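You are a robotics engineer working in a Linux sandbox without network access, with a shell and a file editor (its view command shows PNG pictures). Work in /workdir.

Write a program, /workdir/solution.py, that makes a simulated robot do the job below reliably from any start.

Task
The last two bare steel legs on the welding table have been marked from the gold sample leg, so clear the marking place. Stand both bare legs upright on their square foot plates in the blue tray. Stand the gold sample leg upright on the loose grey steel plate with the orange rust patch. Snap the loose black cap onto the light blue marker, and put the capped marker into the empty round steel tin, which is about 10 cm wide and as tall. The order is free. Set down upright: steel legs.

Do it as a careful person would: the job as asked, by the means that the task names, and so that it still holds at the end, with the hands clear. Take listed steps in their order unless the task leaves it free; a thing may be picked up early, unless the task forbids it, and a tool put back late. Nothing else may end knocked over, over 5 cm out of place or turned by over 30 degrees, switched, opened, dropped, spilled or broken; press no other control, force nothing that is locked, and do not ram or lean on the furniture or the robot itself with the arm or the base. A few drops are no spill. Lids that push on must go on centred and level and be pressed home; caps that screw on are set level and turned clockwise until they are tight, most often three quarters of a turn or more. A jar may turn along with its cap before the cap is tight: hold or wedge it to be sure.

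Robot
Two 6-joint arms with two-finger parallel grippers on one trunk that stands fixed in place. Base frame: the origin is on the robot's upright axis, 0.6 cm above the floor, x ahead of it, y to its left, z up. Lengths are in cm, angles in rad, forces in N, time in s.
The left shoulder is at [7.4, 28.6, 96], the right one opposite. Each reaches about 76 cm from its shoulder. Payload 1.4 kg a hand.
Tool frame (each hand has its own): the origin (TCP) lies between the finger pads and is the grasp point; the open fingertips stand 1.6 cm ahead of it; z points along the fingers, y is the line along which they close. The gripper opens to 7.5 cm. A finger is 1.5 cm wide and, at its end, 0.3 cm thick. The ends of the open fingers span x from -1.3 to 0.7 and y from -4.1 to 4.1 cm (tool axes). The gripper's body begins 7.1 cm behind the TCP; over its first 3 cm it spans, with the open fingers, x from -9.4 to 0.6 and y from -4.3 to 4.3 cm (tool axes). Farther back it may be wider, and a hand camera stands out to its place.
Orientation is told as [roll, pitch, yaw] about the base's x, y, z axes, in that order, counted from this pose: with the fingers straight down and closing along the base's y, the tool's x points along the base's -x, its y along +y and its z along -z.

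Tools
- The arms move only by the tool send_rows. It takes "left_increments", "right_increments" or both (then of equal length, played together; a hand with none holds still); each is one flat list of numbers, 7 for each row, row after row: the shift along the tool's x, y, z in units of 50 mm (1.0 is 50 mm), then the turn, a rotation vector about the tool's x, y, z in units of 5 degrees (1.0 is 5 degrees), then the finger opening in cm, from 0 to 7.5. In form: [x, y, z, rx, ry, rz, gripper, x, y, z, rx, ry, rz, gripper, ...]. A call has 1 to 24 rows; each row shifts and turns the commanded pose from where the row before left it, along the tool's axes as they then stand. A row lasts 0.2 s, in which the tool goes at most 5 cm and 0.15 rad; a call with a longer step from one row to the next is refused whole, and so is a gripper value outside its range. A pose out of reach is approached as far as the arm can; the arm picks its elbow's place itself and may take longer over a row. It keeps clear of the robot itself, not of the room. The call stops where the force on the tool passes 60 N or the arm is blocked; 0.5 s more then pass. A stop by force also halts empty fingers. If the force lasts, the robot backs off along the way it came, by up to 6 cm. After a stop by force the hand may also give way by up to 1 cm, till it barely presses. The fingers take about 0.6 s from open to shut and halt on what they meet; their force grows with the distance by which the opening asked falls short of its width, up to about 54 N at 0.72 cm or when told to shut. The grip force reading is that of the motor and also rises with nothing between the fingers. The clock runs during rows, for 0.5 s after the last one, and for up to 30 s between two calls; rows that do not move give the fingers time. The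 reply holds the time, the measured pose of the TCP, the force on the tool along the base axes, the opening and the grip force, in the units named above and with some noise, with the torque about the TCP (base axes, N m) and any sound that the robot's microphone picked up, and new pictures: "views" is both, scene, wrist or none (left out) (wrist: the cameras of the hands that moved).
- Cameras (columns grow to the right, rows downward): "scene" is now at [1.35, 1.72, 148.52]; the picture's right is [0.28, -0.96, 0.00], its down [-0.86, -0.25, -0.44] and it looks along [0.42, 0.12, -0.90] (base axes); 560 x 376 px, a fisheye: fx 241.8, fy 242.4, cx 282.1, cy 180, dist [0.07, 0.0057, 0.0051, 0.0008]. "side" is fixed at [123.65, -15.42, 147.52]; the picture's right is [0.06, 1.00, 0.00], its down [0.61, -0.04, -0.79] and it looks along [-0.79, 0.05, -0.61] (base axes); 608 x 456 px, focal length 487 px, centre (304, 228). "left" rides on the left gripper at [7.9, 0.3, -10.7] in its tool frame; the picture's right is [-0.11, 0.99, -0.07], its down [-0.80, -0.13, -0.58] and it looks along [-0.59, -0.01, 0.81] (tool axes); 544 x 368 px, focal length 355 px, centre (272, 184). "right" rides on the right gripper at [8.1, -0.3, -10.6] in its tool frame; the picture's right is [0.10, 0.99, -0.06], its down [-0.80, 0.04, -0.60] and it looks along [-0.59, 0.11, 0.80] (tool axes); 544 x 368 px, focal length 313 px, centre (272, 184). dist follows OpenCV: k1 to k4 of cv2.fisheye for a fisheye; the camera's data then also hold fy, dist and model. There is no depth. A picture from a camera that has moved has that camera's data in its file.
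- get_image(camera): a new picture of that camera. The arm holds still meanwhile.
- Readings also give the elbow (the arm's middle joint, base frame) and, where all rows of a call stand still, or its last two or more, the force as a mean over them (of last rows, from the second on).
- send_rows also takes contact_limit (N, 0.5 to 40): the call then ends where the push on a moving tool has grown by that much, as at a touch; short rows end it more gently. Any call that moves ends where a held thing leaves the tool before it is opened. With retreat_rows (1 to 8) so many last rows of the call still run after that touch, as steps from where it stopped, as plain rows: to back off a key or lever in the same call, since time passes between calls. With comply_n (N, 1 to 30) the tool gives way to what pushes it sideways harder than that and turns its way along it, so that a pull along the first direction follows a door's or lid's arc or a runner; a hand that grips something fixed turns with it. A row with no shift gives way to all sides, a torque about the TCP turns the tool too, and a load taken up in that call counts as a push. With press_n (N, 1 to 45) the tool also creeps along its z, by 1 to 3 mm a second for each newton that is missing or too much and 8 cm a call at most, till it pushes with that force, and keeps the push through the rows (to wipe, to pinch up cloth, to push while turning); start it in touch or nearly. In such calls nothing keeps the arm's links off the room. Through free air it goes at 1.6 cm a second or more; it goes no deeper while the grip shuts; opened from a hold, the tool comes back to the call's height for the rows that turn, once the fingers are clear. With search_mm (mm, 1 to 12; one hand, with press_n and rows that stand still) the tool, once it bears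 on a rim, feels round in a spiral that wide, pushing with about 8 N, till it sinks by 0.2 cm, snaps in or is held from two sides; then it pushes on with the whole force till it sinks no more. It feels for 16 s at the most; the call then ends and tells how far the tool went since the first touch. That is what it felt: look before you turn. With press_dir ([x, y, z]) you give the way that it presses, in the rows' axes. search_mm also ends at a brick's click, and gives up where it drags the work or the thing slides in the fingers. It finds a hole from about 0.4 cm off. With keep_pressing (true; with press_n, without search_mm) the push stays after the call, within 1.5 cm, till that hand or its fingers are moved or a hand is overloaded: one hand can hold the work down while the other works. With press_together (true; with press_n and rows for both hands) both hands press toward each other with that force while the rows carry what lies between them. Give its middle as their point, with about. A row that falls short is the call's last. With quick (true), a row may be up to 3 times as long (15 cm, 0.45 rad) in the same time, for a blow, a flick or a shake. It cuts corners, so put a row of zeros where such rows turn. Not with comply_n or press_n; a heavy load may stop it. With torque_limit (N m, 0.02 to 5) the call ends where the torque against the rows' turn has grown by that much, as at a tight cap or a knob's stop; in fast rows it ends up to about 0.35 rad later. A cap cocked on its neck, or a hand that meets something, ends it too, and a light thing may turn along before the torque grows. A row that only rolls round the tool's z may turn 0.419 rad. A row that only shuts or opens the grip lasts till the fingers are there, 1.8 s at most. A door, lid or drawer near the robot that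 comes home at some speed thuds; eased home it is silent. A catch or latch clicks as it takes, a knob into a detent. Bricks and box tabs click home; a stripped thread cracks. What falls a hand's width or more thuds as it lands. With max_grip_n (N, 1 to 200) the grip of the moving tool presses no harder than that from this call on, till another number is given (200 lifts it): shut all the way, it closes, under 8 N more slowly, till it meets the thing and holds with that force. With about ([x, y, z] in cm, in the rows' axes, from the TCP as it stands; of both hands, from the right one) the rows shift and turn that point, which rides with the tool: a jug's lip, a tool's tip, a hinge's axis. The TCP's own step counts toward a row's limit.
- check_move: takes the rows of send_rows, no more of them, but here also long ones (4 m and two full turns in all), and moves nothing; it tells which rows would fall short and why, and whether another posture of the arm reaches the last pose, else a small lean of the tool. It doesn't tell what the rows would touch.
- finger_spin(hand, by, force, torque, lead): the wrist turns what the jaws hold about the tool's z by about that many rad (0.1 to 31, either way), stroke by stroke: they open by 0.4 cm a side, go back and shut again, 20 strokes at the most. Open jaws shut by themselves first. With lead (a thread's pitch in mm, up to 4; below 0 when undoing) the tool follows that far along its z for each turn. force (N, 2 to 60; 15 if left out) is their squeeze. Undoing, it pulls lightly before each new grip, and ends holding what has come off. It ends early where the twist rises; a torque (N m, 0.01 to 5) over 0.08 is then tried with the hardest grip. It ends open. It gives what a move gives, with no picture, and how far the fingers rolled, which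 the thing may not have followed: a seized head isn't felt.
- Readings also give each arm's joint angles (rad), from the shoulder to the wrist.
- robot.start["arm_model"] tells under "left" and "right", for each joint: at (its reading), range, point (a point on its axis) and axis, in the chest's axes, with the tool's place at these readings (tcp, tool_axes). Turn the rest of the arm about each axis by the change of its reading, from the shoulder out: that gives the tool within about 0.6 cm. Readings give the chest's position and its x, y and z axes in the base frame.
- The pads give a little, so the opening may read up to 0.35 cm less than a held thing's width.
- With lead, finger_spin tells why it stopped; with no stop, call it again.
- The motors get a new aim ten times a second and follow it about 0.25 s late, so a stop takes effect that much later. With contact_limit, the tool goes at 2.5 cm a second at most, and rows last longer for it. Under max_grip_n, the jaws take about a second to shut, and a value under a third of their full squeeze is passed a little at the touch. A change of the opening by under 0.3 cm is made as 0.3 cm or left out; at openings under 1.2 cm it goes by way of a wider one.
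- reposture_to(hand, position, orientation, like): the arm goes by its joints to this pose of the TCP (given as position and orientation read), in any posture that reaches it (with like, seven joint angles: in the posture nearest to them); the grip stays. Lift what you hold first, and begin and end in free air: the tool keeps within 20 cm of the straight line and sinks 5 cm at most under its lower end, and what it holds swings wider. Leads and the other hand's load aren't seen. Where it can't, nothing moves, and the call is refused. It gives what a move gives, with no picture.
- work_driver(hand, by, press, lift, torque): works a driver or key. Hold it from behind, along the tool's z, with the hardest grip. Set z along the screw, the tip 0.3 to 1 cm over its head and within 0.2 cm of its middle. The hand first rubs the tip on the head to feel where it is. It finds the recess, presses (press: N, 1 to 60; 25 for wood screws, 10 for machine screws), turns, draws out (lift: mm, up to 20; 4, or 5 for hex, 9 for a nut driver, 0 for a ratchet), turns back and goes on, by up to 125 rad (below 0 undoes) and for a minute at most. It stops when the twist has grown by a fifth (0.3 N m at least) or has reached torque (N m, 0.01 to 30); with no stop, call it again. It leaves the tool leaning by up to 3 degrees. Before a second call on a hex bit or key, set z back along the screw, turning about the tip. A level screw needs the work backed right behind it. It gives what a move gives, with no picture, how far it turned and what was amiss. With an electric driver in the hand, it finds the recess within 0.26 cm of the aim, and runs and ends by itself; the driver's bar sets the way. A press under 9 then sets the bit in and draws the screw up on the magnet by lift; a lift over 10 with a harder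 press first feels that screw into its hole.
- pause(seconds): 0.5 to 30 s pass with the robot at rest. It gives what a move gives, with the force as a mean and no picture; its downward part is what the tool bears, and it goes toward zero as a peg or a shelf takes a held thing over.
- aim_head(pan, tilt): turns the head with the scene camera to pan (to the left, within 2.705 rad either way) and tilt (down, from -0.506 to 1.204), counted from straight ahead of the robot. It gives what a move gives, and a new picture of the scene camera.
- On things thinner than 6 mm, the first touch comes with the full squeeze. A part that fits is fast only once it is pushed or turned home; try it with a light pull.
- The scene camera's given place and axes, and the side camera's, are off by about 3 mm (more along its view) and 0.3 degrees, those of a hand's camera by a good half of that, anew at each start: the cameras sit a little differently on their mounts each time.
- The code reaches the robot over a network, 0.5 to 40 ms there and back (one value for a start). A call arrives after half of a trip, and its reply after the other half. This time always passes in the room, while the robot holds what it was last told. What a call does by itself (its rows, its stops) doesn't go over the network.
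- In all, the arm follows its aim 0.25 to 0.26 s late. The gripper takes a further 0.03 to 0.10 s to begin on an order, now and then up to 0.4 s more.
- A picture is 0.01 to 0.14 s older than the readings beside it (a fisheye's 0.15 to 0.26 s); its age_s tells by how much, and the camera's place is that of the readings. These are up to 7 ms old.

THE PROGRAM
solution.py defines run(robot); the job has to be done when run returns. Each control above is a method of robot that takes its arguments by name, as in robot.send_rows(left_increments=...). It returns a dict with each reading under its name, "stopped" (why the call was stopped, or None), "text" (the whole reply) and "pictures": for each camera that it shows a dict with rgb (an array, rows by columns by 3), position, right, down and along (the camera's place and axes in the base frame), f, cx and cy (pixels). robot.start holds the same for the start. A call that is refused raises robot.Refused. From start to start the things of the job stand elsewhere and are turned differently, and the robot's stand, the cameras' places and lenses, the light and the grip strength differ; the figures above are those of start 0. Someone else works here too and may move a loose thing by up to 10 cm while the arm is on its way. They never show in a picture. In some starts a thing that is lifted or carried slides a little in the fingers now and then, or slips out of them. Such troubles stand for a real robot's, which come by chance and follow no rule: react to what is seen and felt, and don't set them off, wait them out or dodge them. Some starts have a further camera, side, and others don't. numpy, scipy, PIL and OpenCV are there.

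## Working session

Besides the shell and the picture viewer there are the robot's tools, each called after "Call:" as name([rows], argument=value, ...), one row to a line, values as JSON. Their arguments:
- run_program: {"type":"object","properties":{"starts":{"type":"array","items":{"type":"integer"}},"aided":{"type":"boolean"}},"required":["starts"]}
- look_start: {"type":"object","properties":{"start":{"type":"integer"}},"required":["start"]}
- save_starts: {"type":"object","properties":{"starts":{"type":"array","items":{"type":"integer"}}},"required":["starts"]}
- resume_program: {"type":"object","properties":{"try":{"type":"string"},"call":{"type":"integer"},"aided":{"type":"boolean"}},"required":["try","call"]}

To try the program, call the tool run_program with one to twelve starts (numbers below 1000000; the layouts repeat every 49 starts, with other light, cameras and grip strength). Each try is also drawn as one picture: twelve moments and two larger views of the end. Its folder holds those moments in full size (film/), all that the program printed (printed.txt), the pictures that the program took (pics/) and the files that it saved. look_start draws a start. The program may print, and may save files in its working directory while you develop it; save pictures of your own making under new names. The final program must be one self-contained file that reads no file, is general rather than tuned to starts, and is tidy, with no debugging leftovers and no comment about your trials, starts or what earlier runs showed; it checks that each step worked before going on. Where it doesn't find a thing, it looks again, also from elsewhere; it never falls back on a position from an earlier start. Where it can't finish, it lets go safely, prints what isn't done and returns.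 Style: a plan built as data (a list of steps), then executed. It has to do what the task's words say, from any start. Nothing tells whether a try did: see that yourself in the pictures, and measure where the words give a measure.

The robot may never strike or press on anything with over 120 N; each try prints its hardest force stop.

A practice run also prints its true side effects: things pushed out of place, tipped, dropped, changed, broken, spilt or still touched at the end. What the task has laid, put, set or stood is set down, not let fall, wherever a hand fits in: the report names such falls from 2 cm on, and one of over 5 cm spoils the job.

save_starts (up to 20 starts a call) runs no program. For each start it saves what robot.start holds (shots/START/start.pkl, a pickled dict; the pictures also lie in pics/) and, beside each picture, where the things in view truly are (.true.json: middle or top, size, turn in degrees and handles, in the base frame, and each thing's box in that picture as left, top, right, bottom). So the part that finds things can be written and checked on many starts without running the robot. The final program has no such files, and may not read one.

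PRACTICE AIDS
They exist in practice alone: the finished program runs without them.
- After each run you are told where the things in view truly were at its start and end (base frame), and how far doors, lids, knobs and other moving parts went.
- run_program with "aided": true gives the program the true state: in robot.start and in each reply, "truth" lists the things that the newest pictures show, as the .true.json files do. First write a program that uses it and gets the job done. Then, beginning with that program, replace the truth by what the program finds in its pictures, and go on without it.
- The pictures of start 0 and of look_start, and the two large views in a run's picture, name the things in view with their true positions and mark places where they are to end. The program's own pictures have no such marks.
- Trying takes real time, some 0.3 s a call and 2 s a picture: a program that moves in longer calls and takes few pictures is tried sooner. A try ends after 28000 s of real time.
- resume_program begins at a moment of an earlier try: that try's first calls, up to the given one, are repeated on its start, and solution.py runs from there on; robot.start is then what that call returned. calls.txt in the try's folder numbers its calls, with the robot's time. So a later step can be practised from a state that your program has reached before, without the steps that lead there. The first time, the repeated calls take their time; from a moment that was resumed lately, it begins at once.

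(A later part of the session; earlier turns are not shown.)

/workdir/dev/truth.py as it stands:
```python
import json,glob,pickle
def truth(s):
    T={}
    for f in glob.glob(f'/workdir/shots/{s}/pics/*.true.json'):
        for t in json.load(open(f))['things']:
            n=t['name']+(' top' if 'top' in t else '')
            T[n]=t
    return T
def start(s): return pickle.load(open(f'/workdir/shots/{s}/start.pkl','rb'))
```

View /workdir/tmp/m_side.jpg

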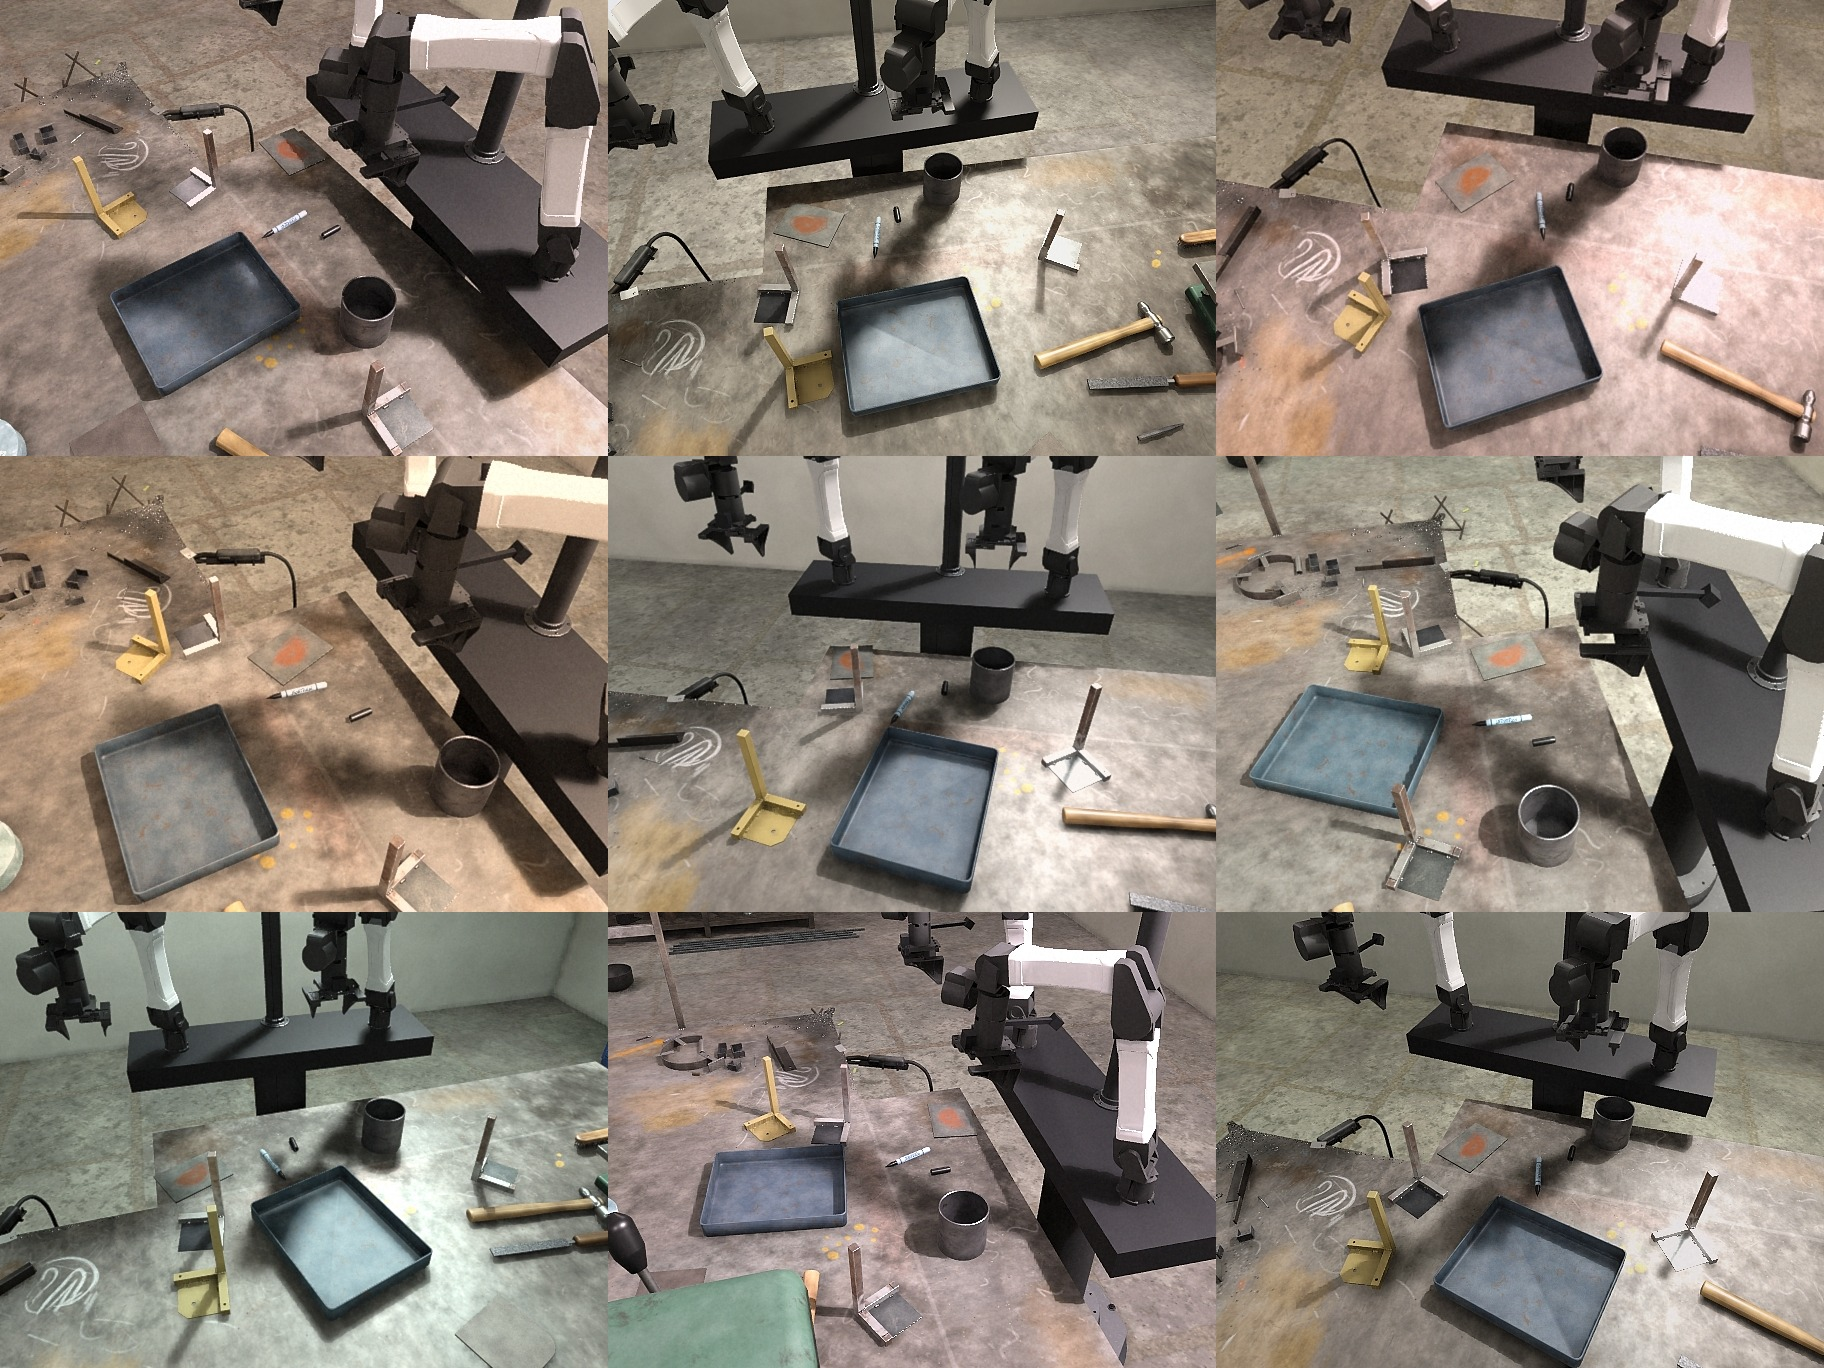

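View /workdir/tmp/m_scene.jpg

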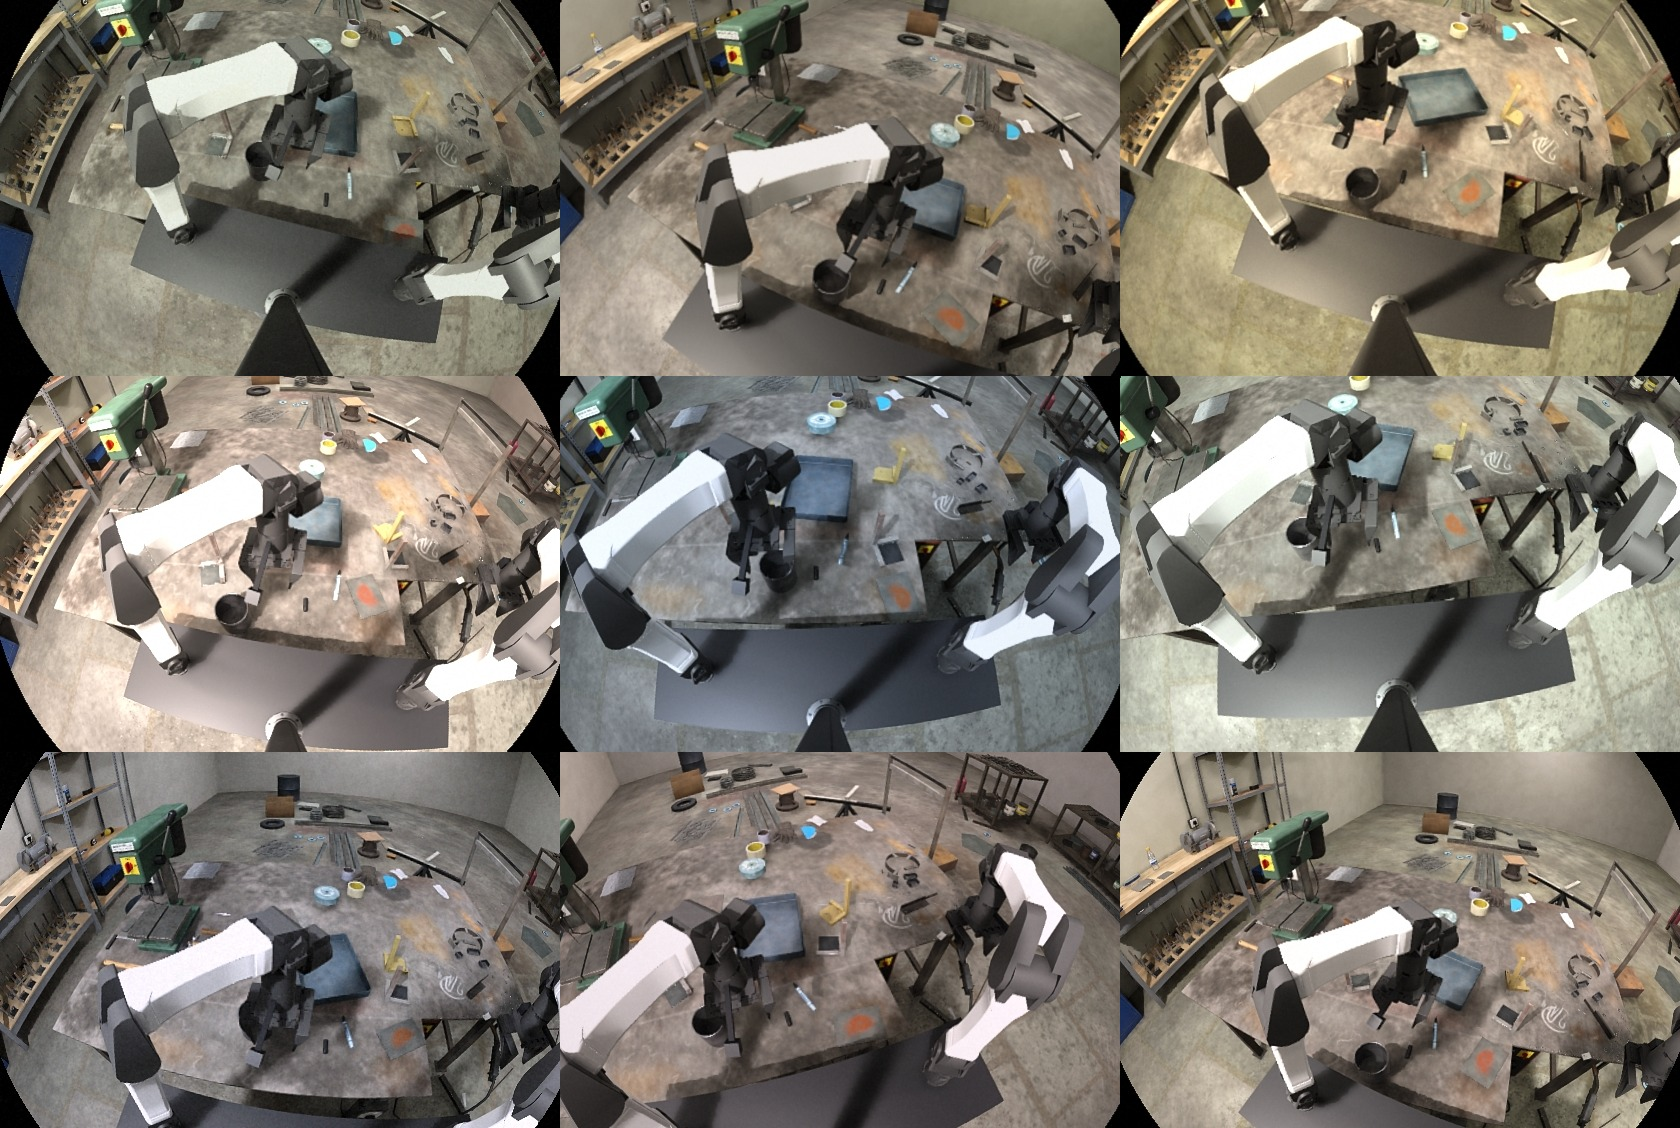

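```bash
cd /workdir; python3 -c "
import sys; sys.path.insert(0,'dev')
from truth import *
import numpy as np
for s in range(49):
    T=truth(s); d=start(s)
    o=f'{s:2d} '
    for n in ['blue steel tray top','fresh steel leg','marked steel leg','gold sample leg','rusty plate','marker','marker cap','quench tin']:
        t=T.get(n)
        if t is None: o+='      --        |'; continue
        c=t.get('centre',t.get('top'))
        o+=f'{c[0]:4.0f}{c[1]:4.0f}{t[\"yaw\"]:5.0f} |'
    print(o, T['marker']['centre'][2], 'side' in d['pictures'], [k for k in T if k not in ['blue steel tray','blue steel tray top','fresh steel leg','marked steel leg','gold sample leg','rusty plate','marker','marker cap','quench tin']])
for s in list(range(0,51))+[98]:
    d=start(s); P=d['pictures']
    print(s,d['left_position'],d['right_position'],d['head pan, tilt'],d['chest position'],P['scene']['position'],P['scene']['f'],P['left']['f'],P['right']['f'],P['scene']['rgb'].shape,P['left']['rgb'].shape)
print(set((n,tuple(t.get('size',[]))) for s in range(49) for n,t in truth(s).items()))
"; python3 -c "import matplotlib" ; python3 -c "import torch"; which gcc g++ cc clang; lscpu | head -40
```

```text
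 0   61   1  171 |  58 -27   63 |  57  22  179 |  76 -34  -34 |  37 -28   10 |  46 -15  -89 |  38  -6  -86 |  28  14   45 | 72.1 True []
 1   62   0    6 |  53 -33  -69 |  41  37   93 |  69 -32  107 |  25 -35   95 |  38 -12  -80 |  30  -6  -83 |  36  18   14 | 71.8 True ['tape scrap']
 2   68  -3  -90 |  52 -32 -105 |  52  38   53 |  70 -25    2 |  30 -22   60 |  38  -6 -105 |  32   0  -94 |  27  14  128 | 72.8 True ['tape scrap']
 3   74  -2  118 |  62 -26   20 |  54  35   76 |  74 -32 -108 |  36 -17  -42 |  43   0  -75 |  36   6  -91 |  27  16  -28 | 73.6 True ['tape scrap']
 4   70   4   93 |  57 -34  -83 |  40  34  111 |  70 -32  -53 |  40 -22 -157 |  43 -11  -95 |  34  -1  -85 |  25  20 -111 | 73.6 True ['tape scrap']
 5   72  -0  170 |  43 -22 -168 |  60  30  -57 |  79 -27  -11 |  28 -24   12 |  45  -8 -107 |  36   2  -91 |  36  13   74 | 73.3 True ['tape scrap']
 6   76   0  161 |  62 -31 -162 |  62  26   67 |  77 -26  -12 |  44 -24 -165 |  47  -4  -86 |  39   2  -84 |  41  22  -15 | 72.3 True []
 7   72  -3 -162 |  64 -30  -99 |  63  39   46 |  79 -31  -92 |  46 -30  115 |  47 -11  -73 |  41  -5  -88 |  44  17  115 | 73.2 True []
 8   73  -1  173 |  59 -21  -16 |  55  37  118 |  74 -26   27 |  28 -20   83 |  42  -6  -69 |  36   0  -88 |  37  22  142 | 72.0 True ['tape scrap']
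 9   70  16   82 |  61 -15  -17 |  54  43  -52 |  80 -16  -76 |  41 -11  164 |  45   8  -73 |  35  14  -84 |  25  21  -76 | 73.3 True ['tape scrap']
10   69   2 -174 |  56 -28 -167 |  52  38   50 |  72 -19  174 |  28 -22  -52 |  46  -5  -94 |  38   3  -88 |  39  26   -2 | 71.9 True ['tape scrap']
11   55 -50 -136 |  27 -58 -125 |  74 -21  -32 |  35 -83 -127 |  14 -50   47 |  26 -37 -132 |  29 -24 -142 |  38 -11   14 | 72.6 True []
12   70  17 -164 |  51 -11    4 |  50  56   54 |  75  -8  -25 |  31  -8   53 |  42   4  -68 |  34  12  -85 |  38  25 -121 | 72.5 True ['tape scrap']
13   67  10 -171 |  56 -28 -138 |  51  38  139 |  73 -12   11 |  23 -21 -175 |  41  -3  -92 |  32   6  -87 |  40  12  159 | 73.5 True ['tape scrap']
14   69   5  155 |  50 -23  -97 |  45  30  123 |  60 -40 -167 |  22 -20   11 |  41 -11  -98 |  33  -0  -97 |  44  10 -109 | 73.4 True ['tape scrap']
15   66  11  118 |  51 -21   54 |  41  37 -174 |  80 -23  -80 |  25 -21  -89 |  39  -3  -68 |  29   3  -85 |  36  18  -11 | 73.6 True ['tape scrap']
16   65   4  -88 |  56 -24  -78 |  56  28  174 |  73 -22  -88 |  38 -13   62 |  46   2  -92 |  36   9  -88 |  42  27 -164 | 71.8 True ['tape scrap']
17   69 -11  -19 |  56 -38 -100 |  56  22  132 |  72 -39 -105 |  39 -25  -26 |  42 -11  -99 |  35  -4  -92 |  35  20   86 | 72.6 True ['tape scrap']
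18   64   3 -162 |  56 -34  158 |  53  27  -14 |  75 -28 -157 |  29 -23  132 |  38 -11  -85 |  31  -2  -88 |  32  10  -66 | 72.2 True ['tape scrap']
19   65   2  -86 |  57 -24   68 |  58  40  -43 |  77 -22   11 |  28 -22    1 |  44  -4 -104 |  37   2  -93 |  34  11  -27 | 72.0 True ['tape scrap']
20   65   7  -91 |  52 -25  -40 |  53  38 -118 |  77 -24  141 |  32 -24  110 |  41  -9  -78 |  33   0  -83 |  37  24 -153 | 73.2 True ['tape scrap']
21   64  -3   79 |  45 -29 -122 |  50  25  -58 |  59 -34  140 |  26 -29 -146 |  35 -10 -103 |  28  -3  -95 |  28  17  102 | 71.6 True []
22   69  10  -10 |  53 -30  -21 |  60  44   31 |  68 -26   45 |  34 -26  152 |  43  -8 -115 |  35   3  -96 |  39  18   84 | 72.6 True ['tape scrap', 'slotted angle iron']
23   69   6  -86 |  56 -20  -28 |  46  37 -118 |  77 -27 -122 |  33 -17   -6 |  41  -4  -83 |  33   4  -86 |  41  17   83 | 73.3 True ['tape scrap']
24   65  -6    0 |  61 -30   81 |  48  29 -160 |  81 -37 -114 |  26 -25 -141 |  42 -12  -93 |  33  -6  -87 |  27  10  159 | 73.2 True ['tape scrap']
25   68   6  174 |  49 -28   28 |  46  30   19 |  67 -22   67 |  23 -22 -102 |  36  -8  -87 |  30  -1  -91 |  38  18 -125 | 72.7 True ['tape scrap']
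26   65  12   81 |  56 -18 -138 |  45  40 -121 |  81 -19   -2 |  28 -15  -71 |  41   1  -92 |  33   5  -84 |  23  21   97 | 73.1 True ['tape scrap']
27   27 -77  -82 |   4 -68  -66 |  66 -57   48 |   5 -89   -1 |   5 -47 -173 |  18 -50 -158 |  26 -43 -176 |  52 -32   61 | 73.6 True []
28   73  12    5 |  59 -28  -55 |  45  32  127 |  79 -19   85 |  42 -26  178 |  48  -3 -107 |  39   3  -88 |  30  15 -120 | 72.0 True ['tape scrap']
29   66   2  -98 |  56 -32   89 |  44  31   71 |  75 -33  -48 |  30 -22  -74 |  46 -13  -94 |  37  -7  -84 |  32  14  148 | 71.9 True []
30   69   1  -87 |  57 -27  -93 |  53  27  -45 |  73 -25  126 |  37 -27   10 |  45  -7  -72 |  35  -2  -83 |  30   9  -71 | 73.0 True []
31   70  -2  125 |  54 -29 -100 |  51  33 -132 |  72 -35 -126 |  32 -19  -96 |  44  -7 -108 |  37   2  -91 |  27  19   18 | 73.1 True ['tape scrap']
32   62   6  100 |  54 -29  -40 |  44  35   64 |  68 -23  136 |  28 -28 -121 |  41  -7  -75 |  33   1  -89 |  41   8 -159 | 72.3 True ['tape scrap']
33   80 -12  -83 |  58 -27 -156 |  64  29  -87 |  76 -40 -169 |  36 -22    0 |  48 -10  -80 |  42  -4  -90 |  35  14  -50 | 71.7 True []
34   68  -2   10 |  62 -29  132 |  51  31  119 |  77 -34 -130 |  42 -25  -72 |  44 -10  -80 |  36  -5  -85 |  33  17   74 | 73.5 True []
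35   68  -6  165 |  57 -30  -31 |  56  25  175 |  78 -35  -36 |  41 -36  -36 |  41 -15  -93 |  33  -7  -96 |  27  10  122 | 72.5 True ['tape scrap']
36   64  -1   92 |  54 -26  105 |  54  39   95 |  69 -26  154 |  28 -23   96 |  43  -8 -105 |  36  -0  -91 |  27  17 -175 | 72.1 True ['tape scrap']
37   65   3  -89 |  58 -21  -32 |  57  32  127 |  82 -26    5 |  40 -30  168 |  44 -11  -95 |  35  -2  -88 |  43  14  -96 | 73.1 True []
38   74   9   68 |  53 -29  -76 |  57  43   83 |  66 -15   11 |  27  -7  -99 |  44  -4  -87 |  37   7  -92 |  43  17  101 | 73.1 True ['tape scrap', 'torch trigger', 'welding torch']
39   65  -4  -81 |  52 -35 -130 |  49  39   92 |  69 -33   31 |  29 -27  -71 |  43  -8 -106 |  34   1  -95 |  43  24  -27 | 73.2 True ['tape scrap']
40   65  -7   72 |  50 -26  -33 |  51  32 -139 |  65 -32 -126 |  32 -16   74 |  39  -3  -93 |  33   4  -94 |  37  27  104 | 72.4 True ['tape scrap', 'slotted angle iron', 'electrode stub', 'torch trigger']
41   61 -46   45 |  30 -46   62 |  74  -5   43 |  33 -60  135 |  18 -35  113 |  34 -30 -118 |  32 -20 -136 |  46  -7   -4 | 72.5 True []
42   66  -3   91 |  51 -28  -69 |  65  38    2 |  72 -28   80 |  34 -25  164 |  45  -4  -88 |  38   3  -96 |  42  25  -66 | 73.2 True ['tape scrap']
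43   60 -47 -123 |  32 -52  -27 |  69   1   58 |  55 -73  -70 |  19 -35  -31 |  35 -33 -141 |  36 -20 -133 |  37  -6 -123 | 73.1 True []
44   69   2  -75 |  55 -25   53 |  61  33  -23 |  74 -25  179 |  32 -13  176 |  44  -1  -87 |  38   5  -96 |  34  24  -18 | 72.4 True ['tape scrap']
45   76  -6 -104 |  55 -28 -173 |  47  36  140 |  76 -31 -115 |  33 -26 -116 |  42  -8  -88 |  36   1  -92 |  27  17  121 | 72.4 True ['tape scrap']
46   70  18  -16 |  59 -24  -70 |  42  37   88 |  71 -23   83 |  30 -16  113 |  43  -1  -86 |  35   9  -89 |  24  21 -180 | 71.7 True ['tape scrap', 'torch trigger']
47   66   2  -79 |  60 -26   26 |  53  29  108 |  53 -38 -108 |  31 -26  169 |  42  -8  -75 |  34  -1  -95 |  43  11  102 | 71.7 True []
48   74  10  108 |  56 -22   22 |  53  44 -164 |  83 -30  -77 |  31 -13    5 |  42   0  -95 |  35   8  -91 |  50  22  -42 | 72.0 True ['tape scrap', 'torch trigger', 'welding torch']
0 [27.05, 4.14, 100.66] [22.82, -49.7, 100.47] [0.281, 1.117] [0.01, 0.0, 96.02] [  1.35   1.72 148.52] 241.8 354.6 312.9 (376, 560, 3) (368, 544, 3)
1 [26.6, 6.63, 100.32] [22.99, -49.82, 100.6] [0.25, 1.201] [0.0, -0.01, 95.99] [  0.82   1.38 148.02] 247.0 325.0 356.2 (376, 560, 3) (368, 544, 3)
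2 [26.73, 5.96, 101.3] [24.33, -48.3, 101.15] [0.396, 0.897] [0.01, -0.01, 96.0] [  2.39   2.93 150.03] 277.9 314.8 369.3 (376, 560, 3) (368, 544, 3)
3 [30.33, 13.9, 102.07] [25.33, -47.56, 101.87] [0.236, 1.201] [0.02, 0.02, 95.98] [  0.83   1.31 148.02] 254.2 357.9 365.5 (376, 560, 3) (368, 544, 3)
4 [26.04, 7.96, 102.17] [24.52, -48.58, 102.01] [0.161, 0.988] [-0.0, -0.01, 96.0] [  2.35   1.12 149.37] 247.8 389.2 332.8 (376, 560, 3) (368, 544, 3)
5 [25.06, 10.66, 101.78] [24.56, -47.68, 101.55] [-0.042, 1.1] [-0.01, -0.0, 95.99] [  1.71  -0.26 148.62] 264.4 311.8 365.6 (376, 560, 3) (368, 544, 3)
6 [26.52, 6.71, 100.8] [24.93, -48.07, 100.67] [-0.106, 1.201] [0.02, -0.01, 96.01] [  0.96  -0.59 148.01] 275.7 320.3 337.5 (376, 560, 3) (368, 544, 3)
7 [26.31, 6.96, 101.77] [24.37, -48.63, 101.33] [0.152, 0.756] [-0.0, -0.02, 95.99] [  3.57   1.24 151.15] 276.7 317.6 350.0 (376, 560, 3) (368, 544, 3)
8 [26.17, 7.82, 100.45] [25.53, -47.52, 100.35] [-0.295, 0.895] [-0.01, -0.0, 96.0] [  2.65  -2.2  150.04] 273.6 333.7 333.5 (376, 560, 3) (368, 544, 3)
9 [29.86, 15.04, 101.88] [28.38, -43.14, 101.65] [0.435, 0.733] [0.01, 0.01, 95.99] [  2.98   3.51 151.34] 252.6 349.2 354.9 (376, 560, 3) (368, 544, 3)
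10 [29.6, 15.1, 100.43] [26.2, -46.58, 100.18] [-0.024, 1.114] [0.0, -0.01, 95.98] [  1.62  -0.15 148.53] 284.8 377.1 357.3 (376, 560, 3) (368, 544, 3)
11 [30.51, 30.02, 100.83] [23.41, -31.68, 100.95] [-0.34, 0.918] [-0.0, 0.01, 96.0] [  2.43  -2.48 149.87] 269.6 335.3 310.2 (376, 560, 3) (368, 544, 3)
12 [33.16, 27.37, 101.0] [29.1, -41.91, 100.87] [-0.021, 0.824] [-0.0, -0.02, 95.99] [  3.34  -0.17 150.6 ] 245.9 318.4 340.1 (376, 560, 3) (368, 544, 3)
13 [30.33, 13.59, 102.03] [26.55, -46.23, 101.83] [0.44, 1.201] [0.0, 0.0, 95.99] [  0.46   2.37 148.02] 288.8 333.6 385.4 (376, 560, 3) (368, 544, 3)
14 [25.93, 8.81, 101.88] [24.13, -48.58, 101.73] [-0.105, 1.19] [-0.01, -0.0, 96.01] [  1.04  -0.59 148.07] 258.2 338.3 380.9 (376, 560, 3) (368, 544, 3)
15 [25.97, 8.76, 102.05] [26.24, -45.97, 101.86] [0.337, 1.005] [-0.01, 0.02, 96.01] [  1.95   2.28 149.24] 276.4 382.8 349.5 (376, 560, 3) (368, 544, 3)
16 [25.38, 9.64, 100.28] [27.09, -45.66, 100.13] [-0.08, 0.86] [0.01, -0.01, 96.0] [  3.14  -0.63 150.31] 273.4 347.9 314.2 (376, 560, 3) (368, 544, 3)
17 [26.99, 4.13, 101.14] [22.77, -50.42, 100.94] [-0.169, 0.74] [-0.01, 0.01, 96.02] [  3.61  -1.4  151.29] 268.7 320.9 348.1 (376, 560, 3) (368, 544, 3)
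18 [26.03, 8.4, 100.71] [23.74, -49.04, 100.73] [0.183, 1.038] [0.01, -0.0, 95.98] [  2.     1.23 149.  ] 267.2 374.1 359.0 (376, 560, 3) (368, 544, 3)
19 [30.48, 13.3, 100.58] [25.45, -47.41, 100.5] [0.312, 1.201] [-0.01, -0.0, 95.99] [  0.72   1.72 148.02] 256.4 378.6 344.0 (376, 560, 3) (368, 544, 3)
20 [25.12, 10.61, 101.75] [25.96, -47.05, 101.93] [0.225, 0.757] [0.02, 0.01, 95.99] [  3.44   1.85 151.13] 261.3 316.5 321.6 (376, 560, 3) (368, 544, 3)
21 [26.09, 7.68, 102.37] [32.11, -23.01, 100.15] [-0.009, 0.908] [0.02, -0.0, 95.99] [ 2.9200e+00 -6.0000e-02  1.4995e+02] 242.2 318.8 365.0 (376, 560, 3) (368, 544, 3)
22 [25.96, 8.38, 101.08] [25.46, -47.61, 100.91] [0.038, 0.714] [-0.01, 0.0, 96.0] [  3.84   0.33 151.5 ] 267.8 358.4 383.0 (376, 560, 3) (368, 544, 3)
23 [25.0, 10.78, 101.78] [26.49, -46.46, 101.62] [0.33, 1.052] [0.01, -0.0, 95.98] [  1.67   2.15 148.92] 261.5 364.8 333.3 (376, 560, 3) (368, 544, 3)
24 [26.94, 4.99, 101.73] [22.99, -50.14, 101.54] [-0.403, 1.072] [0.01, -0.0, 95.99] [  1.38  -2.56 148.8 ] 268.7 346.1 371.6 (376, 560, 3) (368, 544, 3)
25 [26.23, 7.15, 101.24] [24.57, -48.27, 101.0] [0.368, 1.018] [-0.01, -0.0, 96.0] [  1.8    2.47 149.16] 255.4 376.7 378.7 (376, 560, 3) (368, 544, 3)
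26 [29.91, 14.95, 101.65] [27.54, -44.52, 101.29] [0.328, 1.201] [0.01, -0.0, 96.0] [  0.7    1.8  148.02] 271.5 331.1 351.2 (376, 560, 3) (368, 544, 3)
27 [30.62, 29.84, 102.05] [8.32, -56.03, 102.06] [-0.672, 0.998] [0.0, 0.01, 96.0] [  0.85  -4.35 149.29] 268.5 322.0 319.6 (376, 560, 3) (368, 544, 3)
28 [30.68, 12.84, 100.57] [25.73, -47.12, 100.3] [0.229, 0.897] [0.01, 0.0, 96.0] [  2.77   1.72 150.03] 265.9 323.7 322.8 (376, 560, 3) (368, 544, 3)
29 [27.03, 4.31, 100.48] [23.37, -49.8, 100.32] [-0.099, 1.201] [0.0, -0.01, 96.0] [  0.96  -0.55 148.02] 276.6 332.5 385.4 (376, 560, 3) (368, 544, 3)
30 [26.62, 6.22, 101.48] [24.08, -48.64, 101.26] [0.393, 1.131] [-0.0, 0.01, 96.01] [  1.03   2.34 148.42] 271.1 334.8 389.2 (376, 560, 3) (368, 544, 3)
31 [26.15, 7.44, 101.61] [25.04, -47.87, 101.3] [0.126, 0.955] [0.0, -0.0, 96.0] [  2.58   0.9  149.6 ] 253.0 355.4 351.4 (376, 560, 3) (368, 544, 3)
32 [26.81, 5.48, 100.9] [24.62, -48.8, 100.72] [-0.337, 0.955] [-0.01, 0.0, 96.0] [  2.24  -2.39 149.61] 246.3 357.1 330.5 (376, 560, 3) (368, 544, 3)
33 [25.84, 9.18, 100.12] [23.79, -49.46, 100.11] [-0.248, 1.051] [-0.0, 0.0, 95.99] [  1.84  -1.63 148.93] 257.7 322.9 332.0 (376, 560, 3) (368, 544, 3)
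34 [26.24, 7.07, 102.02] [24.07, -48.69, 101.86] [0.033, 0.714] [-0.0, 0.01, 96.0] [  3.84   0.28 151.49] 255.6 314.3 351.0 (376, 560, 3) (368, 544, 3)
35 [26.98, 4.43, 101.09] [22.09, -50.81, 101.01] [-0.148, 1.035] [-0.0, -0.02, 95.99] [  2.08  -1.   149.05] 265.4 385.1 318.3 (376, 560, 3) (368, 544, 3)
36 [25.9, 8.23, 100.59] [25.03, -47.87, 100.34] [-0.202, 0.918] [-0.01, -0.0, 95.98] [  2.7   -1.49 149.87] 268.1 331.4 313.8 (376, 560, 3) (368, 544, 3)
37 [26.11, 8.27, 101.63] [27.83, -18.45, 101.6] [0.401, 1.033] [-0.02, -0.01, 95.99] [  1.62   2.64 149.05] 245.0 367.0 320.0 (376, 560, 3) (368, 544, 3)
38 [28.93, 16.37, 101.66] [27.07, -45.6, 101.37] [0.115, 1.201] [0.0, -0.0, 96.01] [  0.95   0.65 148.02] 269.8 351.9 360.7 (376, 560, 3) (368, 544, 3)
39 [26.05, 8.14, 101.78] [24.43, -48.59, 101.64] [0.14, 1.183] [-0.02, -0.01, 95.99] [  1.06   0.79 148.11] 265.7 318.4 391.1 (376, 560, 3) (368, 544, 3)
40 [25.86, 8.99, 100.91] [25.6, -47.36, 100.74] [-0.304, 1.201] [-0.01, -0.01, 96.01] [  0.74  -1.68 148.01] 268.4 376.1 391.0 (376, 560, 3) (368, 544, 3)
41 [30.54, 29.96, 101.0] [32.13, -35.63, 101.02] [-0.41, 1.201] [-0.01, -0.0, 96.0] [  0.53  -2.23 148.02] 257.8 316.0 343.5 (376, 560, 3) (368, 544, 3)
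42 [25.79, 8.7, 101.72] [25.28, -47.67, 101.63] [-0.309, 1.183] [0.0, -0.01, 96.0] [  0.85  -1.73 148.11] 258.2 377.8 316.0 (376, 560, 3) (368, 544, 3)
43 [30.5, 29.91, 101.48] [27.41, -37.91, 101.58] [-0.253, 0.864] [0.01, 0.01, 96.0] [  2.9   -1.94 150.27] 276.9 318.6 351.3 (376, 560, 3) (368, 544, 3)
44 [30.35, 13.57, 100.99] [25.91, -46.22, 100.63] [-0.265, 0.803] [-0.01, 0.01, 95.99] [  3.17  -2.11 150.77] 253.1 312.4 361.9 (376, 560, 3) (368, 544, 3)
45 [30.75, 12.72, 100.9] [24.65, -48.32, 100.77] [-0.009, 1.087] [-0.0, 0.01, 95.98] [ 1.7900e+00 -6.0000e-02  1.4869e+02] 256.7 332.0 370.3 (376, 560, 3) (368, 544, 3)
46 [24.71, 12.02, 103.15] [26.82, -45.22, 99.93] [0.276, 1.201] [-0.01, -0.01, 95.99] [  0.78   1.52 148.01] 249.8 357.1 342.8 (376, 560, 3) (368, 544, 3)
47 [26.28, 7.26, 100.22] [31.28, -24.21, 100.17] [-0.236, 0.766] [-0.01, 0.0, 96.01] [  3.39  -1.91 151.05] 265.1 366.0 334.6 (376, 560, 3) (368, 544, 3)
48 [24.75, 11.17, 102.93] [27.16, -45.43, 100.37] [0.375, 1.201] [-0.01, 0.0, 96.01] [  0.61   2.05 148.01] 272.0 366.7 391.0 (376, 560, 3) (368, 544, 3)
49 [26.32, 6.88, 100.64] [22.81, -49.71, 100.45] [-0.105, 1.192] [-0.01, 0.01, 96.01] [  1.03  -0.59 148.06] 260.4 374.1 315.4 (376, 560, 3) (368, 544, 3)
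50 [26.4, 6.44, 100.35] [22.78, -49.39, 100.27] [-0.377, 1.196] [0.0, -0.0, 96.0] [  0.63  -2.08 148.04] 250.6 338.0 380.7 (376, 560, 3) (368, 544, 3)
98 [26.9, 5.02, 100.62] [22.38, -49.33, 100.42] [-0.45, 1.084] [-0.01, -0.02, 96.0] [  1.18  -2.79 148.71] 268.5 322.5 335.1 (376, 560, 3) (368, 544, 3)
{('tape scrap', ()), ('welding torch', (9.7, 25.9, 3.0)), ('blue steel tray top', (27.0, 21.0)), ('rusty plate', (15.0, 11.0, 0.5)), ('slotted angle iron', (19.6, 3.4, 2.6)), ('electrode stub', (4.8, 0.5, 0.5)), ('marker', (1.3, 1.3, 12.6)), ('slotted angle iron', (20.9, 3.6, 2.3)), ('marker cap', (1.7, 1.5, 4.6)), ('fresh steel leg', (9.6, 9.6, 17.8)), ('gold sample leg', (9.6, 9.6, 17.8)), ('torch trigger', ()), ('marked steel leg', (9.6, 9.6, 17.8)), ('blue steel tray', (30.0, 24.0, 4.0)), ('quench tin', (10.0, 10.0, 10.0))}Traceback (most recent call last):
  File "<string>", line 1, in <module>
    import matplotlib
ModuleNotFoundError: No module named 'matplotlib'
Traceback (most recent call last):
  File "<string>", line 1, in <module>
    import torch
ModuleNotFoundError: No module named 'torch'
which: no gcc in (/usr/local/sbin:/usr/local/bin:/usr/sbin:/usr/bin:/sbin:/bin)
which: no g++ in (/usr/local/sbin:/usr/local/bin:/usr/sbin:/usr/bin:/sbin:/bin)
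which: no cc in (/usr/local/sbin:/usr/local/bin:/usr/sbin:/usr/bin:/sbin:/bin)
which: no clang in (/usr/local/sbin:/usr/local/bin:/usr/sbin:/usr/bin:/sbin:/bin)
bash: lscpu: command not found
```

```bash
cd /workdir; mkdir -p exp; cat > exp/base.py <<'E'
import numpy as np, cv2, pickle, time
from scipy.spatial.transform import Rotation as Rot
from scipy.optimize import least_squares
np.set_printoptions(precision=3,suppress=True,linewidth=200)
R0=np.diag([-1.,1,-1])
def rv(v): return cv2.Rodrigues(np.asarray(v,float))[0]
def lg(R): return Rot.from_matrix(R).as_rotvec()
def T(R,p):
    M=np.eye(4);M[:3,:3]=R;M[:3,3]=p;return M
def inv(M): return T(M[:3,:3].T,-M[:3,:3].T@M[:3,3])
def tool(p,head,tilt=0,roll=0):
    return T(rv([0,0,head])@rv([roll,0,0])@rv([0,-tilt,0])@R0,p)
def rpose(r,h): return T(Rot.from_euler('xyz',r[h+'_orientation']).as_matrix()@R0,r[h+'_position'])
J=[0,1,3,4,5,6]
class Kin:
    def __init__(s,st,h):
        m=st['arm_model'][h]; c=np.array(st['chest position'])
        s.at=np.array(m['at'])[J]; s.ax=np.array(m['axis'])[J]; s.ax/=np.linalg.norm(s.ax,axis=1)[:,None]
        s.pt=np.array(m['point'])[J]+c; s.rng=np.array(m['range'])[J]
        u,_,v=np.linalg.svd(np.array(m['tool_axes']).T)
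        s.M=T(u@v,np.array(m['tcp'])+c)
    def fk(s,q,full=False):
        A=np.eye(4);P=[];X=[]
        for i in range(6):
            P.append(A[:3,:3]@s.pt[i]+A[:3,3]);X.append(A[:3,:3]@s.ax[i])
            R=rv(s.ax[i]*(q[i]-s.at[i]));A=A@T(R,s.pt[i]-R@s.pt[i])
        A=A@s.M
        return (A,np.array(P),np.array(X)) if full else A
    def ik(s,G,q):
        q=np.array(q,float)
        for it in range(60):
            A,P,X=s.fk(q,True)
            e=np.r_[G[:3,3]-A[:3,3],20*lg(G[:3,:3]@A[:3,:3].T)]
            if np.linalg.norm(e)<1e-3: break
            Jm=np.vstack([np.cross(X,A[:3,3]-P).T,20*X.T])
            d=np.linalg.solve(Jm.T@Jm+0.5*np.eye(6),Jm.T@e)
            d*=min(1,0.4/np.abs(d).max())
            q=np.clip(q+d,s.rng[:,0]+.03,s.rng[:,1]-.03)
        return q,np.linalg.norm(e)
class Bot:
    def __init__(s,robot):
        s.r=robot;s.last=robot.start;s.log=[('start',{},robot.start)]
        s.kin={h:Kin(robot.start,h) for h in('left','right')}
        s.cmd={h:rpose(s.last,h) for h in s.kin}; s.grip={h:7.5 for h in s.kin}
        s.truth={};s.note(robot.start)
    def note(s,r):
        for t in r.get('truth',[]) or []:
            if 'centre' in t or t['name'] not in s.truth: s.truth[t['name']]=t
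    def call(s,n,**k):
        r=getattr(s.r,n)(**k);s.log.append((n,dict(k,cmd={h:s.cmd[h].copy() for h in s.cmd}),r));s.note(r)
        if 'left_position' in r or 'right_position' in r: s.last={**s.last,**r}
        if r.get('stopped'): print('STOP',r['stopped'])
        return r
    def pose(s,h): return rpose(s.last,h)
    def q(s,h): return np.array(s.last[h+'_joint angles'])[J]
    def rows(s,h,path,g):
        out=[]
        for G in path:
            D=inv(s.cmd[h])@G;s.cmd[h]=G
            out+=list(D[:3,3]/5)+list(lg(D[:3,:3])/np.radians(5))+[g]
        return [float(x) for x in out]
    def follow(s,h,path,views=None,**k):
        for i in range(0,len(path),24):
            kk=dict(k)
            if views and i+24>=len(path): kk['views']=views
            r=s.call('send_rows',**{h+'_increments':s.rows(h,path[i:i+24],s.grip[h])},**kk)
            if r['stopped']: break
        return r
    def line(s,h,G,step=3,still=0,**k):
        A=s.cmd[h];w=lg(A[:3,:3].T@G[:3,:3]);d=G[:3,3]-A[:3,3]
        n=int(max(1,np.ceil(max(np.linalg.norm(d)/step,np.linalg.norm(w)/(.04*step)))))
        return s.follow(h,[T(A[:3,:3]@rv(w*t),A[:3,3]+d*t) for t in np.arange(1,n+1)/n]+[G]*still,**k)
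    def joint(s,h,G,still=0,**k):
        K=s.kin[h];q0,_=K.ik(s.cmd[h],s.q(h));q1,e=K.ik(G,q0)
        if e>.05: print('unreachable',h,G[:3,3],e);return None
        for n in range(1,100):
            P=[s.cmd[h]]+[K.fk(q0+(q1-q0)*t) for t in np.arange(1,n+1)/n]
            if all(np.linalg.norm((inv(a)@b)[:3,3])<4 and np.linalg.norm(lg((inv(a)@b)[:3,:3]))<.13 for a,b in zip(P,P[1:])): break
        return s.follow(h,P[1:]+[P[-1]]*still,**k)
    def show(s,h,tag=''):
        A=s.pose(h);C=s.cmd[h]
        print(tag,h,'t',s.last['time'],'cmd',C[:3,3],'err',A[:3,3]-C[:3,3],np.degrees(lg(A[:3,:3]@C[:3,:3].T)),'F',s.last[h+'_force'],'gap',s.last[h+'_finger_gap'],s.last[h+'_grip_force'])
    def save(s): pickle.dump(s.log,open('log.pkl','wb'))
E
cat > exp/e1.py <<'E'
def run(robot):
    b=Bot(robot)
    try: go(b)
    finally: b.save()
def go(b):
    print(b.r.start.get('truth'))
    for i in range(3):
        r=b.line('left',b.cmd['left']);b.show('left','zero')
    print(r['text']);print(r.keys())
    b.joint('left',tool([15,58,105],1.25));b.show('left')
    b.joint('right',tool([8,-58,105],-1.5));b.show('right')
    r=b.call('aim_head',pan=0,tilt=1.0);print(r['text']);print(r.keys())
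    r=b.call('get_image',camera='side');print(r['text']);print(r.keys())
    for h,n,ds in [('right','fresh steel leg',[(-14,22,0),(-16,12,.4)]),('right','rusty plate',[(0,16,0)]),('right','marker',[(0,16,0),(0,7,0)]),('left','marked steel leg',[(-14,22,0),(-16,12,.4),(-7,16,0)]),('left','quench tin',[(0,16,0)]),('left','marker cap',[(0,16,0),(0,8,0),(-2,4,0)])]:
        c=np.array(b.truth[n]['centre']);base=b.kin[h].pt[0];a=np.arctan2(c[1]-base[1],c[0]-base[0])
        if h=='left' and n=='marked steel leg':
            b.line('right',T(b.cmd['right'][:3,:3],b.cmd['right'][:3,3]+[-3,0,15]))
            b.joint('right',tool([30,-40,100],-.3))
        for d,z,t in ds:
            hd=0 if 'marker' in n else a
            b.joint(h,tool(c+[d*np.cos(hd),d*np.sin(hd),z],hd,t),views='wrist',still=1);b.show(h,n)
            print('   fk err',(b.kin[h].fk(b.q(h))-b.pose(h))[:3,3])
    b.call('get_image',camera='side')
    for d in [.1,.1,.1,.1,.1,.1,.3,.3,-.1,-.1,-.1,-.1,-.1,-.1,-.3,-.3]:
        G=b.cmd['left'].copy();G[1,3]+=d;b.line('left',G);b.show('left',d)
    for d in [.1,.1,.1,.1,.1,.1,.3,.3,.3,.3,-.1,-.1,-.1,-.1,-.1,-.1,-.3,-.3,-.3,-.3]:
        G=b.cmd['left'].copy();G[2,3]+=d;b.line('left',G);b.show('left',d)
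E
cat exp/base.py exp/e1.py > solution.py
```

```text
(no output)
```

Call:
run_program(starts=[0], aided=true)

```text
start 0: the program ran to its end; ended at 48 s after 52 calls; force stops 0; side effects: none; picture: runs/004_start0/film.png
truly, at the start (base frame, cm): fresh steel leg middle [57.6, -26.6, 80.3], turned 63.0 degrees; blue steel tray top [60.6, 0.9, 71.7], turned 171.0 degrees; marked steel leg middle [56.8, 22.5, 80.3], turned 179.0 degrees; gold sample leg middle [75.5, -34.0, 80.3], turned -34.0 degrees; rusty plate middle [36.8, -28.0, 71.7], turned 10.0 degrees; marker middle [45.9, -15.1, 72.1], turned -89.0 degrees; quench tin middle [28.2, 14.0, 76.4], turned 45.0 degrees; marker cap middle [37.6, -6.5, 72.1], turned -86.0 degrees; blue steel tray middle [60.6, 0.9, 73.4], turned 171.0 degrees
truly, at the end (base frame, cm): fresh steel leg middle [57.6, -26.6, 80.3], turned 63.0 degrees; blue steel tray top [60.6, 0.9, 71.7], turned 171.0 degrees; marked steel leg middle [56.8, 22.5, 80.3], turned 179.0 degrees; gold sample leg middle [75.5, -34.0, 80.3], turned -34.0 degrees; rusty plate middle [36.8, -28.0, 71.7], turned 10.0 degrees; marker middle [45.9, -15.1, 72.1], turned -89.0 degrees; quench tin middle [28.2, 14.0, 76.4], turned 45.0 degrees; marker cap middle [37.6, -6.5, 72.1], turned -86.0 degrees; blue steel tray middle [60.6, 0.9, 73.4], turned 171.0 degrees
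rr [0.13 0.08 0.35] [-0.286 -0.342 -0.23 ] F [-6.7, 10.1, 1.7] gap 7.49 0.0
-0.3 left t 33.8 cmd [35.6 -6.5 76.1] err [0.24 0.12 0.41] [-0.401 -0.4   -0.116] F [-5.0, 6.2, 0.8] gap 7.49 0.1
0.1 left t 34.5 cmd [35.6 -6.5 76.2] err [0.25 0.12 0.31] [-0.401 -0.4   -0.116] F [-4.3, 5.7, 0.5] gap 7.49 0.1
0.1 left t 35.2 cmd [35.6 -6.5 76.3] err [0.23 0.09 0.32] [-0.286 -0.285 -0.115] F [-4.0, 5.9, 0.2] gap 7.49 0.0
0.1 left t 35.9 cmd [35.6 -6.5 76.4] err [0.2  0.1  0.23] [-0.286 -0.285 -0.115] F [-4.8, 5.0, 0.5] gap 7.49 0.0
0.1 left t 36.6 cmd [35.6 -6.5 76.5] err [0.18 0.08 0.14] [-0.286 -0.285 -0.115] F [-2.8, 4.1, 0.1] gap 7.49 0.0
0.1 left t 37.4 cmd [35.6 -6.5 76.6] err [0.17 0.11 0.11] [-0.171 -0.114 -0.115] F [-2.0, 4.5, 0.2] gap 7.49 0.1
0.1 left t 38.1 cmd [35.6 -6.5 76.7] err [0.19 0.09 0.1 ] [-0.171 -0.228 -0.115] F [0.2, 0.5, -0.2] gap 7.49 0.2
0.3 left t 38.8 cmd [35.6 -6.5 77. ] err [ 0.06  0.23 -0.12] [ 0.173  0.172 -0.115] F [-3.1, 3.5, -0.6] gap 7.49 0.0
0.3 left t 39.6 cmd [35.6 -6.5 77.3] err [ 0.    0.32 -0.36] [ 0.402  0.402 -0.059] F [-1.8, 1.9, -0.6] gap 7.49 0.0
0.3 left t 40.3 cmd [35.6 -6.5 77.6] err [-0.05  0.37 -0.51] [ 0.632  0.516 -0.118] F [-0.6, 0.9, -0.2] gap 7.49 0.0
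0.3 left t 41.0 cmd [35.6 -6.5 77.9] err [-0.06  0.37 -0.65] [ 0.632  0.63  -0.118] F [-1.1, 0.6, -1.9] gap 7.49 0.0
-0.1 left t 41.7 cmd [35.6 -6.5 77.8] err [-0.06  0.37 -0.55] [ 0.632  0.63  -0.118] F [0.0, 0.8, -1.0] gap 7.49 0.0
-0.1 left t 42.5 cmd [35.6 -6.5 77.7] err [-0.05  0.36 -0.46] [ 0.632  0.63  -0.118] F [-0.1, 0.6, -0.9] gap 7.49 0.1
-0.1 left t 43.2 cmd [35.6 -6.5 77.6] err [-0.05  0.36 -0.36] [ 0.632  0.63  -0.118] F [-0.4, 1.0, -0.5] gap 7.49 0.0
-0.1 left t 43.9 cmd [35.6 -6.5 77.5] err [ 0.04  0.31 -0.25] [ 0.402  0.401 -0.116] F [5.9, -4.8, -1.4] gap 7.49 0.1
-0.1 left t 44.6 cmd [35.6 -6.5 77.4] err [ 0.02  0.28 -0.18] [ 0.402  0.401 -0.116] F [2.6, -1.4, 0.0] gap 7.49 0.1
-0.1 left t 45.4 cmd [35.6 -6.5 77.3] err [ 0.05  0.25 -0.09] [ 0.402  0.287 -0.116] F [0.6, -0.9, -0.3] gap 7.49 0.0
-0.3 left t 46.1 cmd [35.6 -6.5 77. ] err [0.18 0.09 0.11] [ 0.001  0.001 -0.115] F [-0.7, 2.4, 0.8] gap 7.49 0.1
-0.3 left t 46.8 cmd [35.6 -6.5 76.7] err [0.2  0.09 0.24] [-0.114 -0.114 -0.115] F [2.1, -1.9, 0.8] gap 7.49 0.1
-0.3 left t 47.5 cmd [35.6 -6.5 76.4] err [0.21 0.05 0.51] [-0.229 -0.171 -0.115] F [0.3, 1.5, 1.1] gap 7.49 0.1
-0.3 left t 48.3 cmd [35.6 -6.5 76.1] err [ 0.31 -0.06  0.71] [-0.515 -0.514 -0.117] F [-0.1, 0.7, 1.9] gap 7.49 0.1
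```

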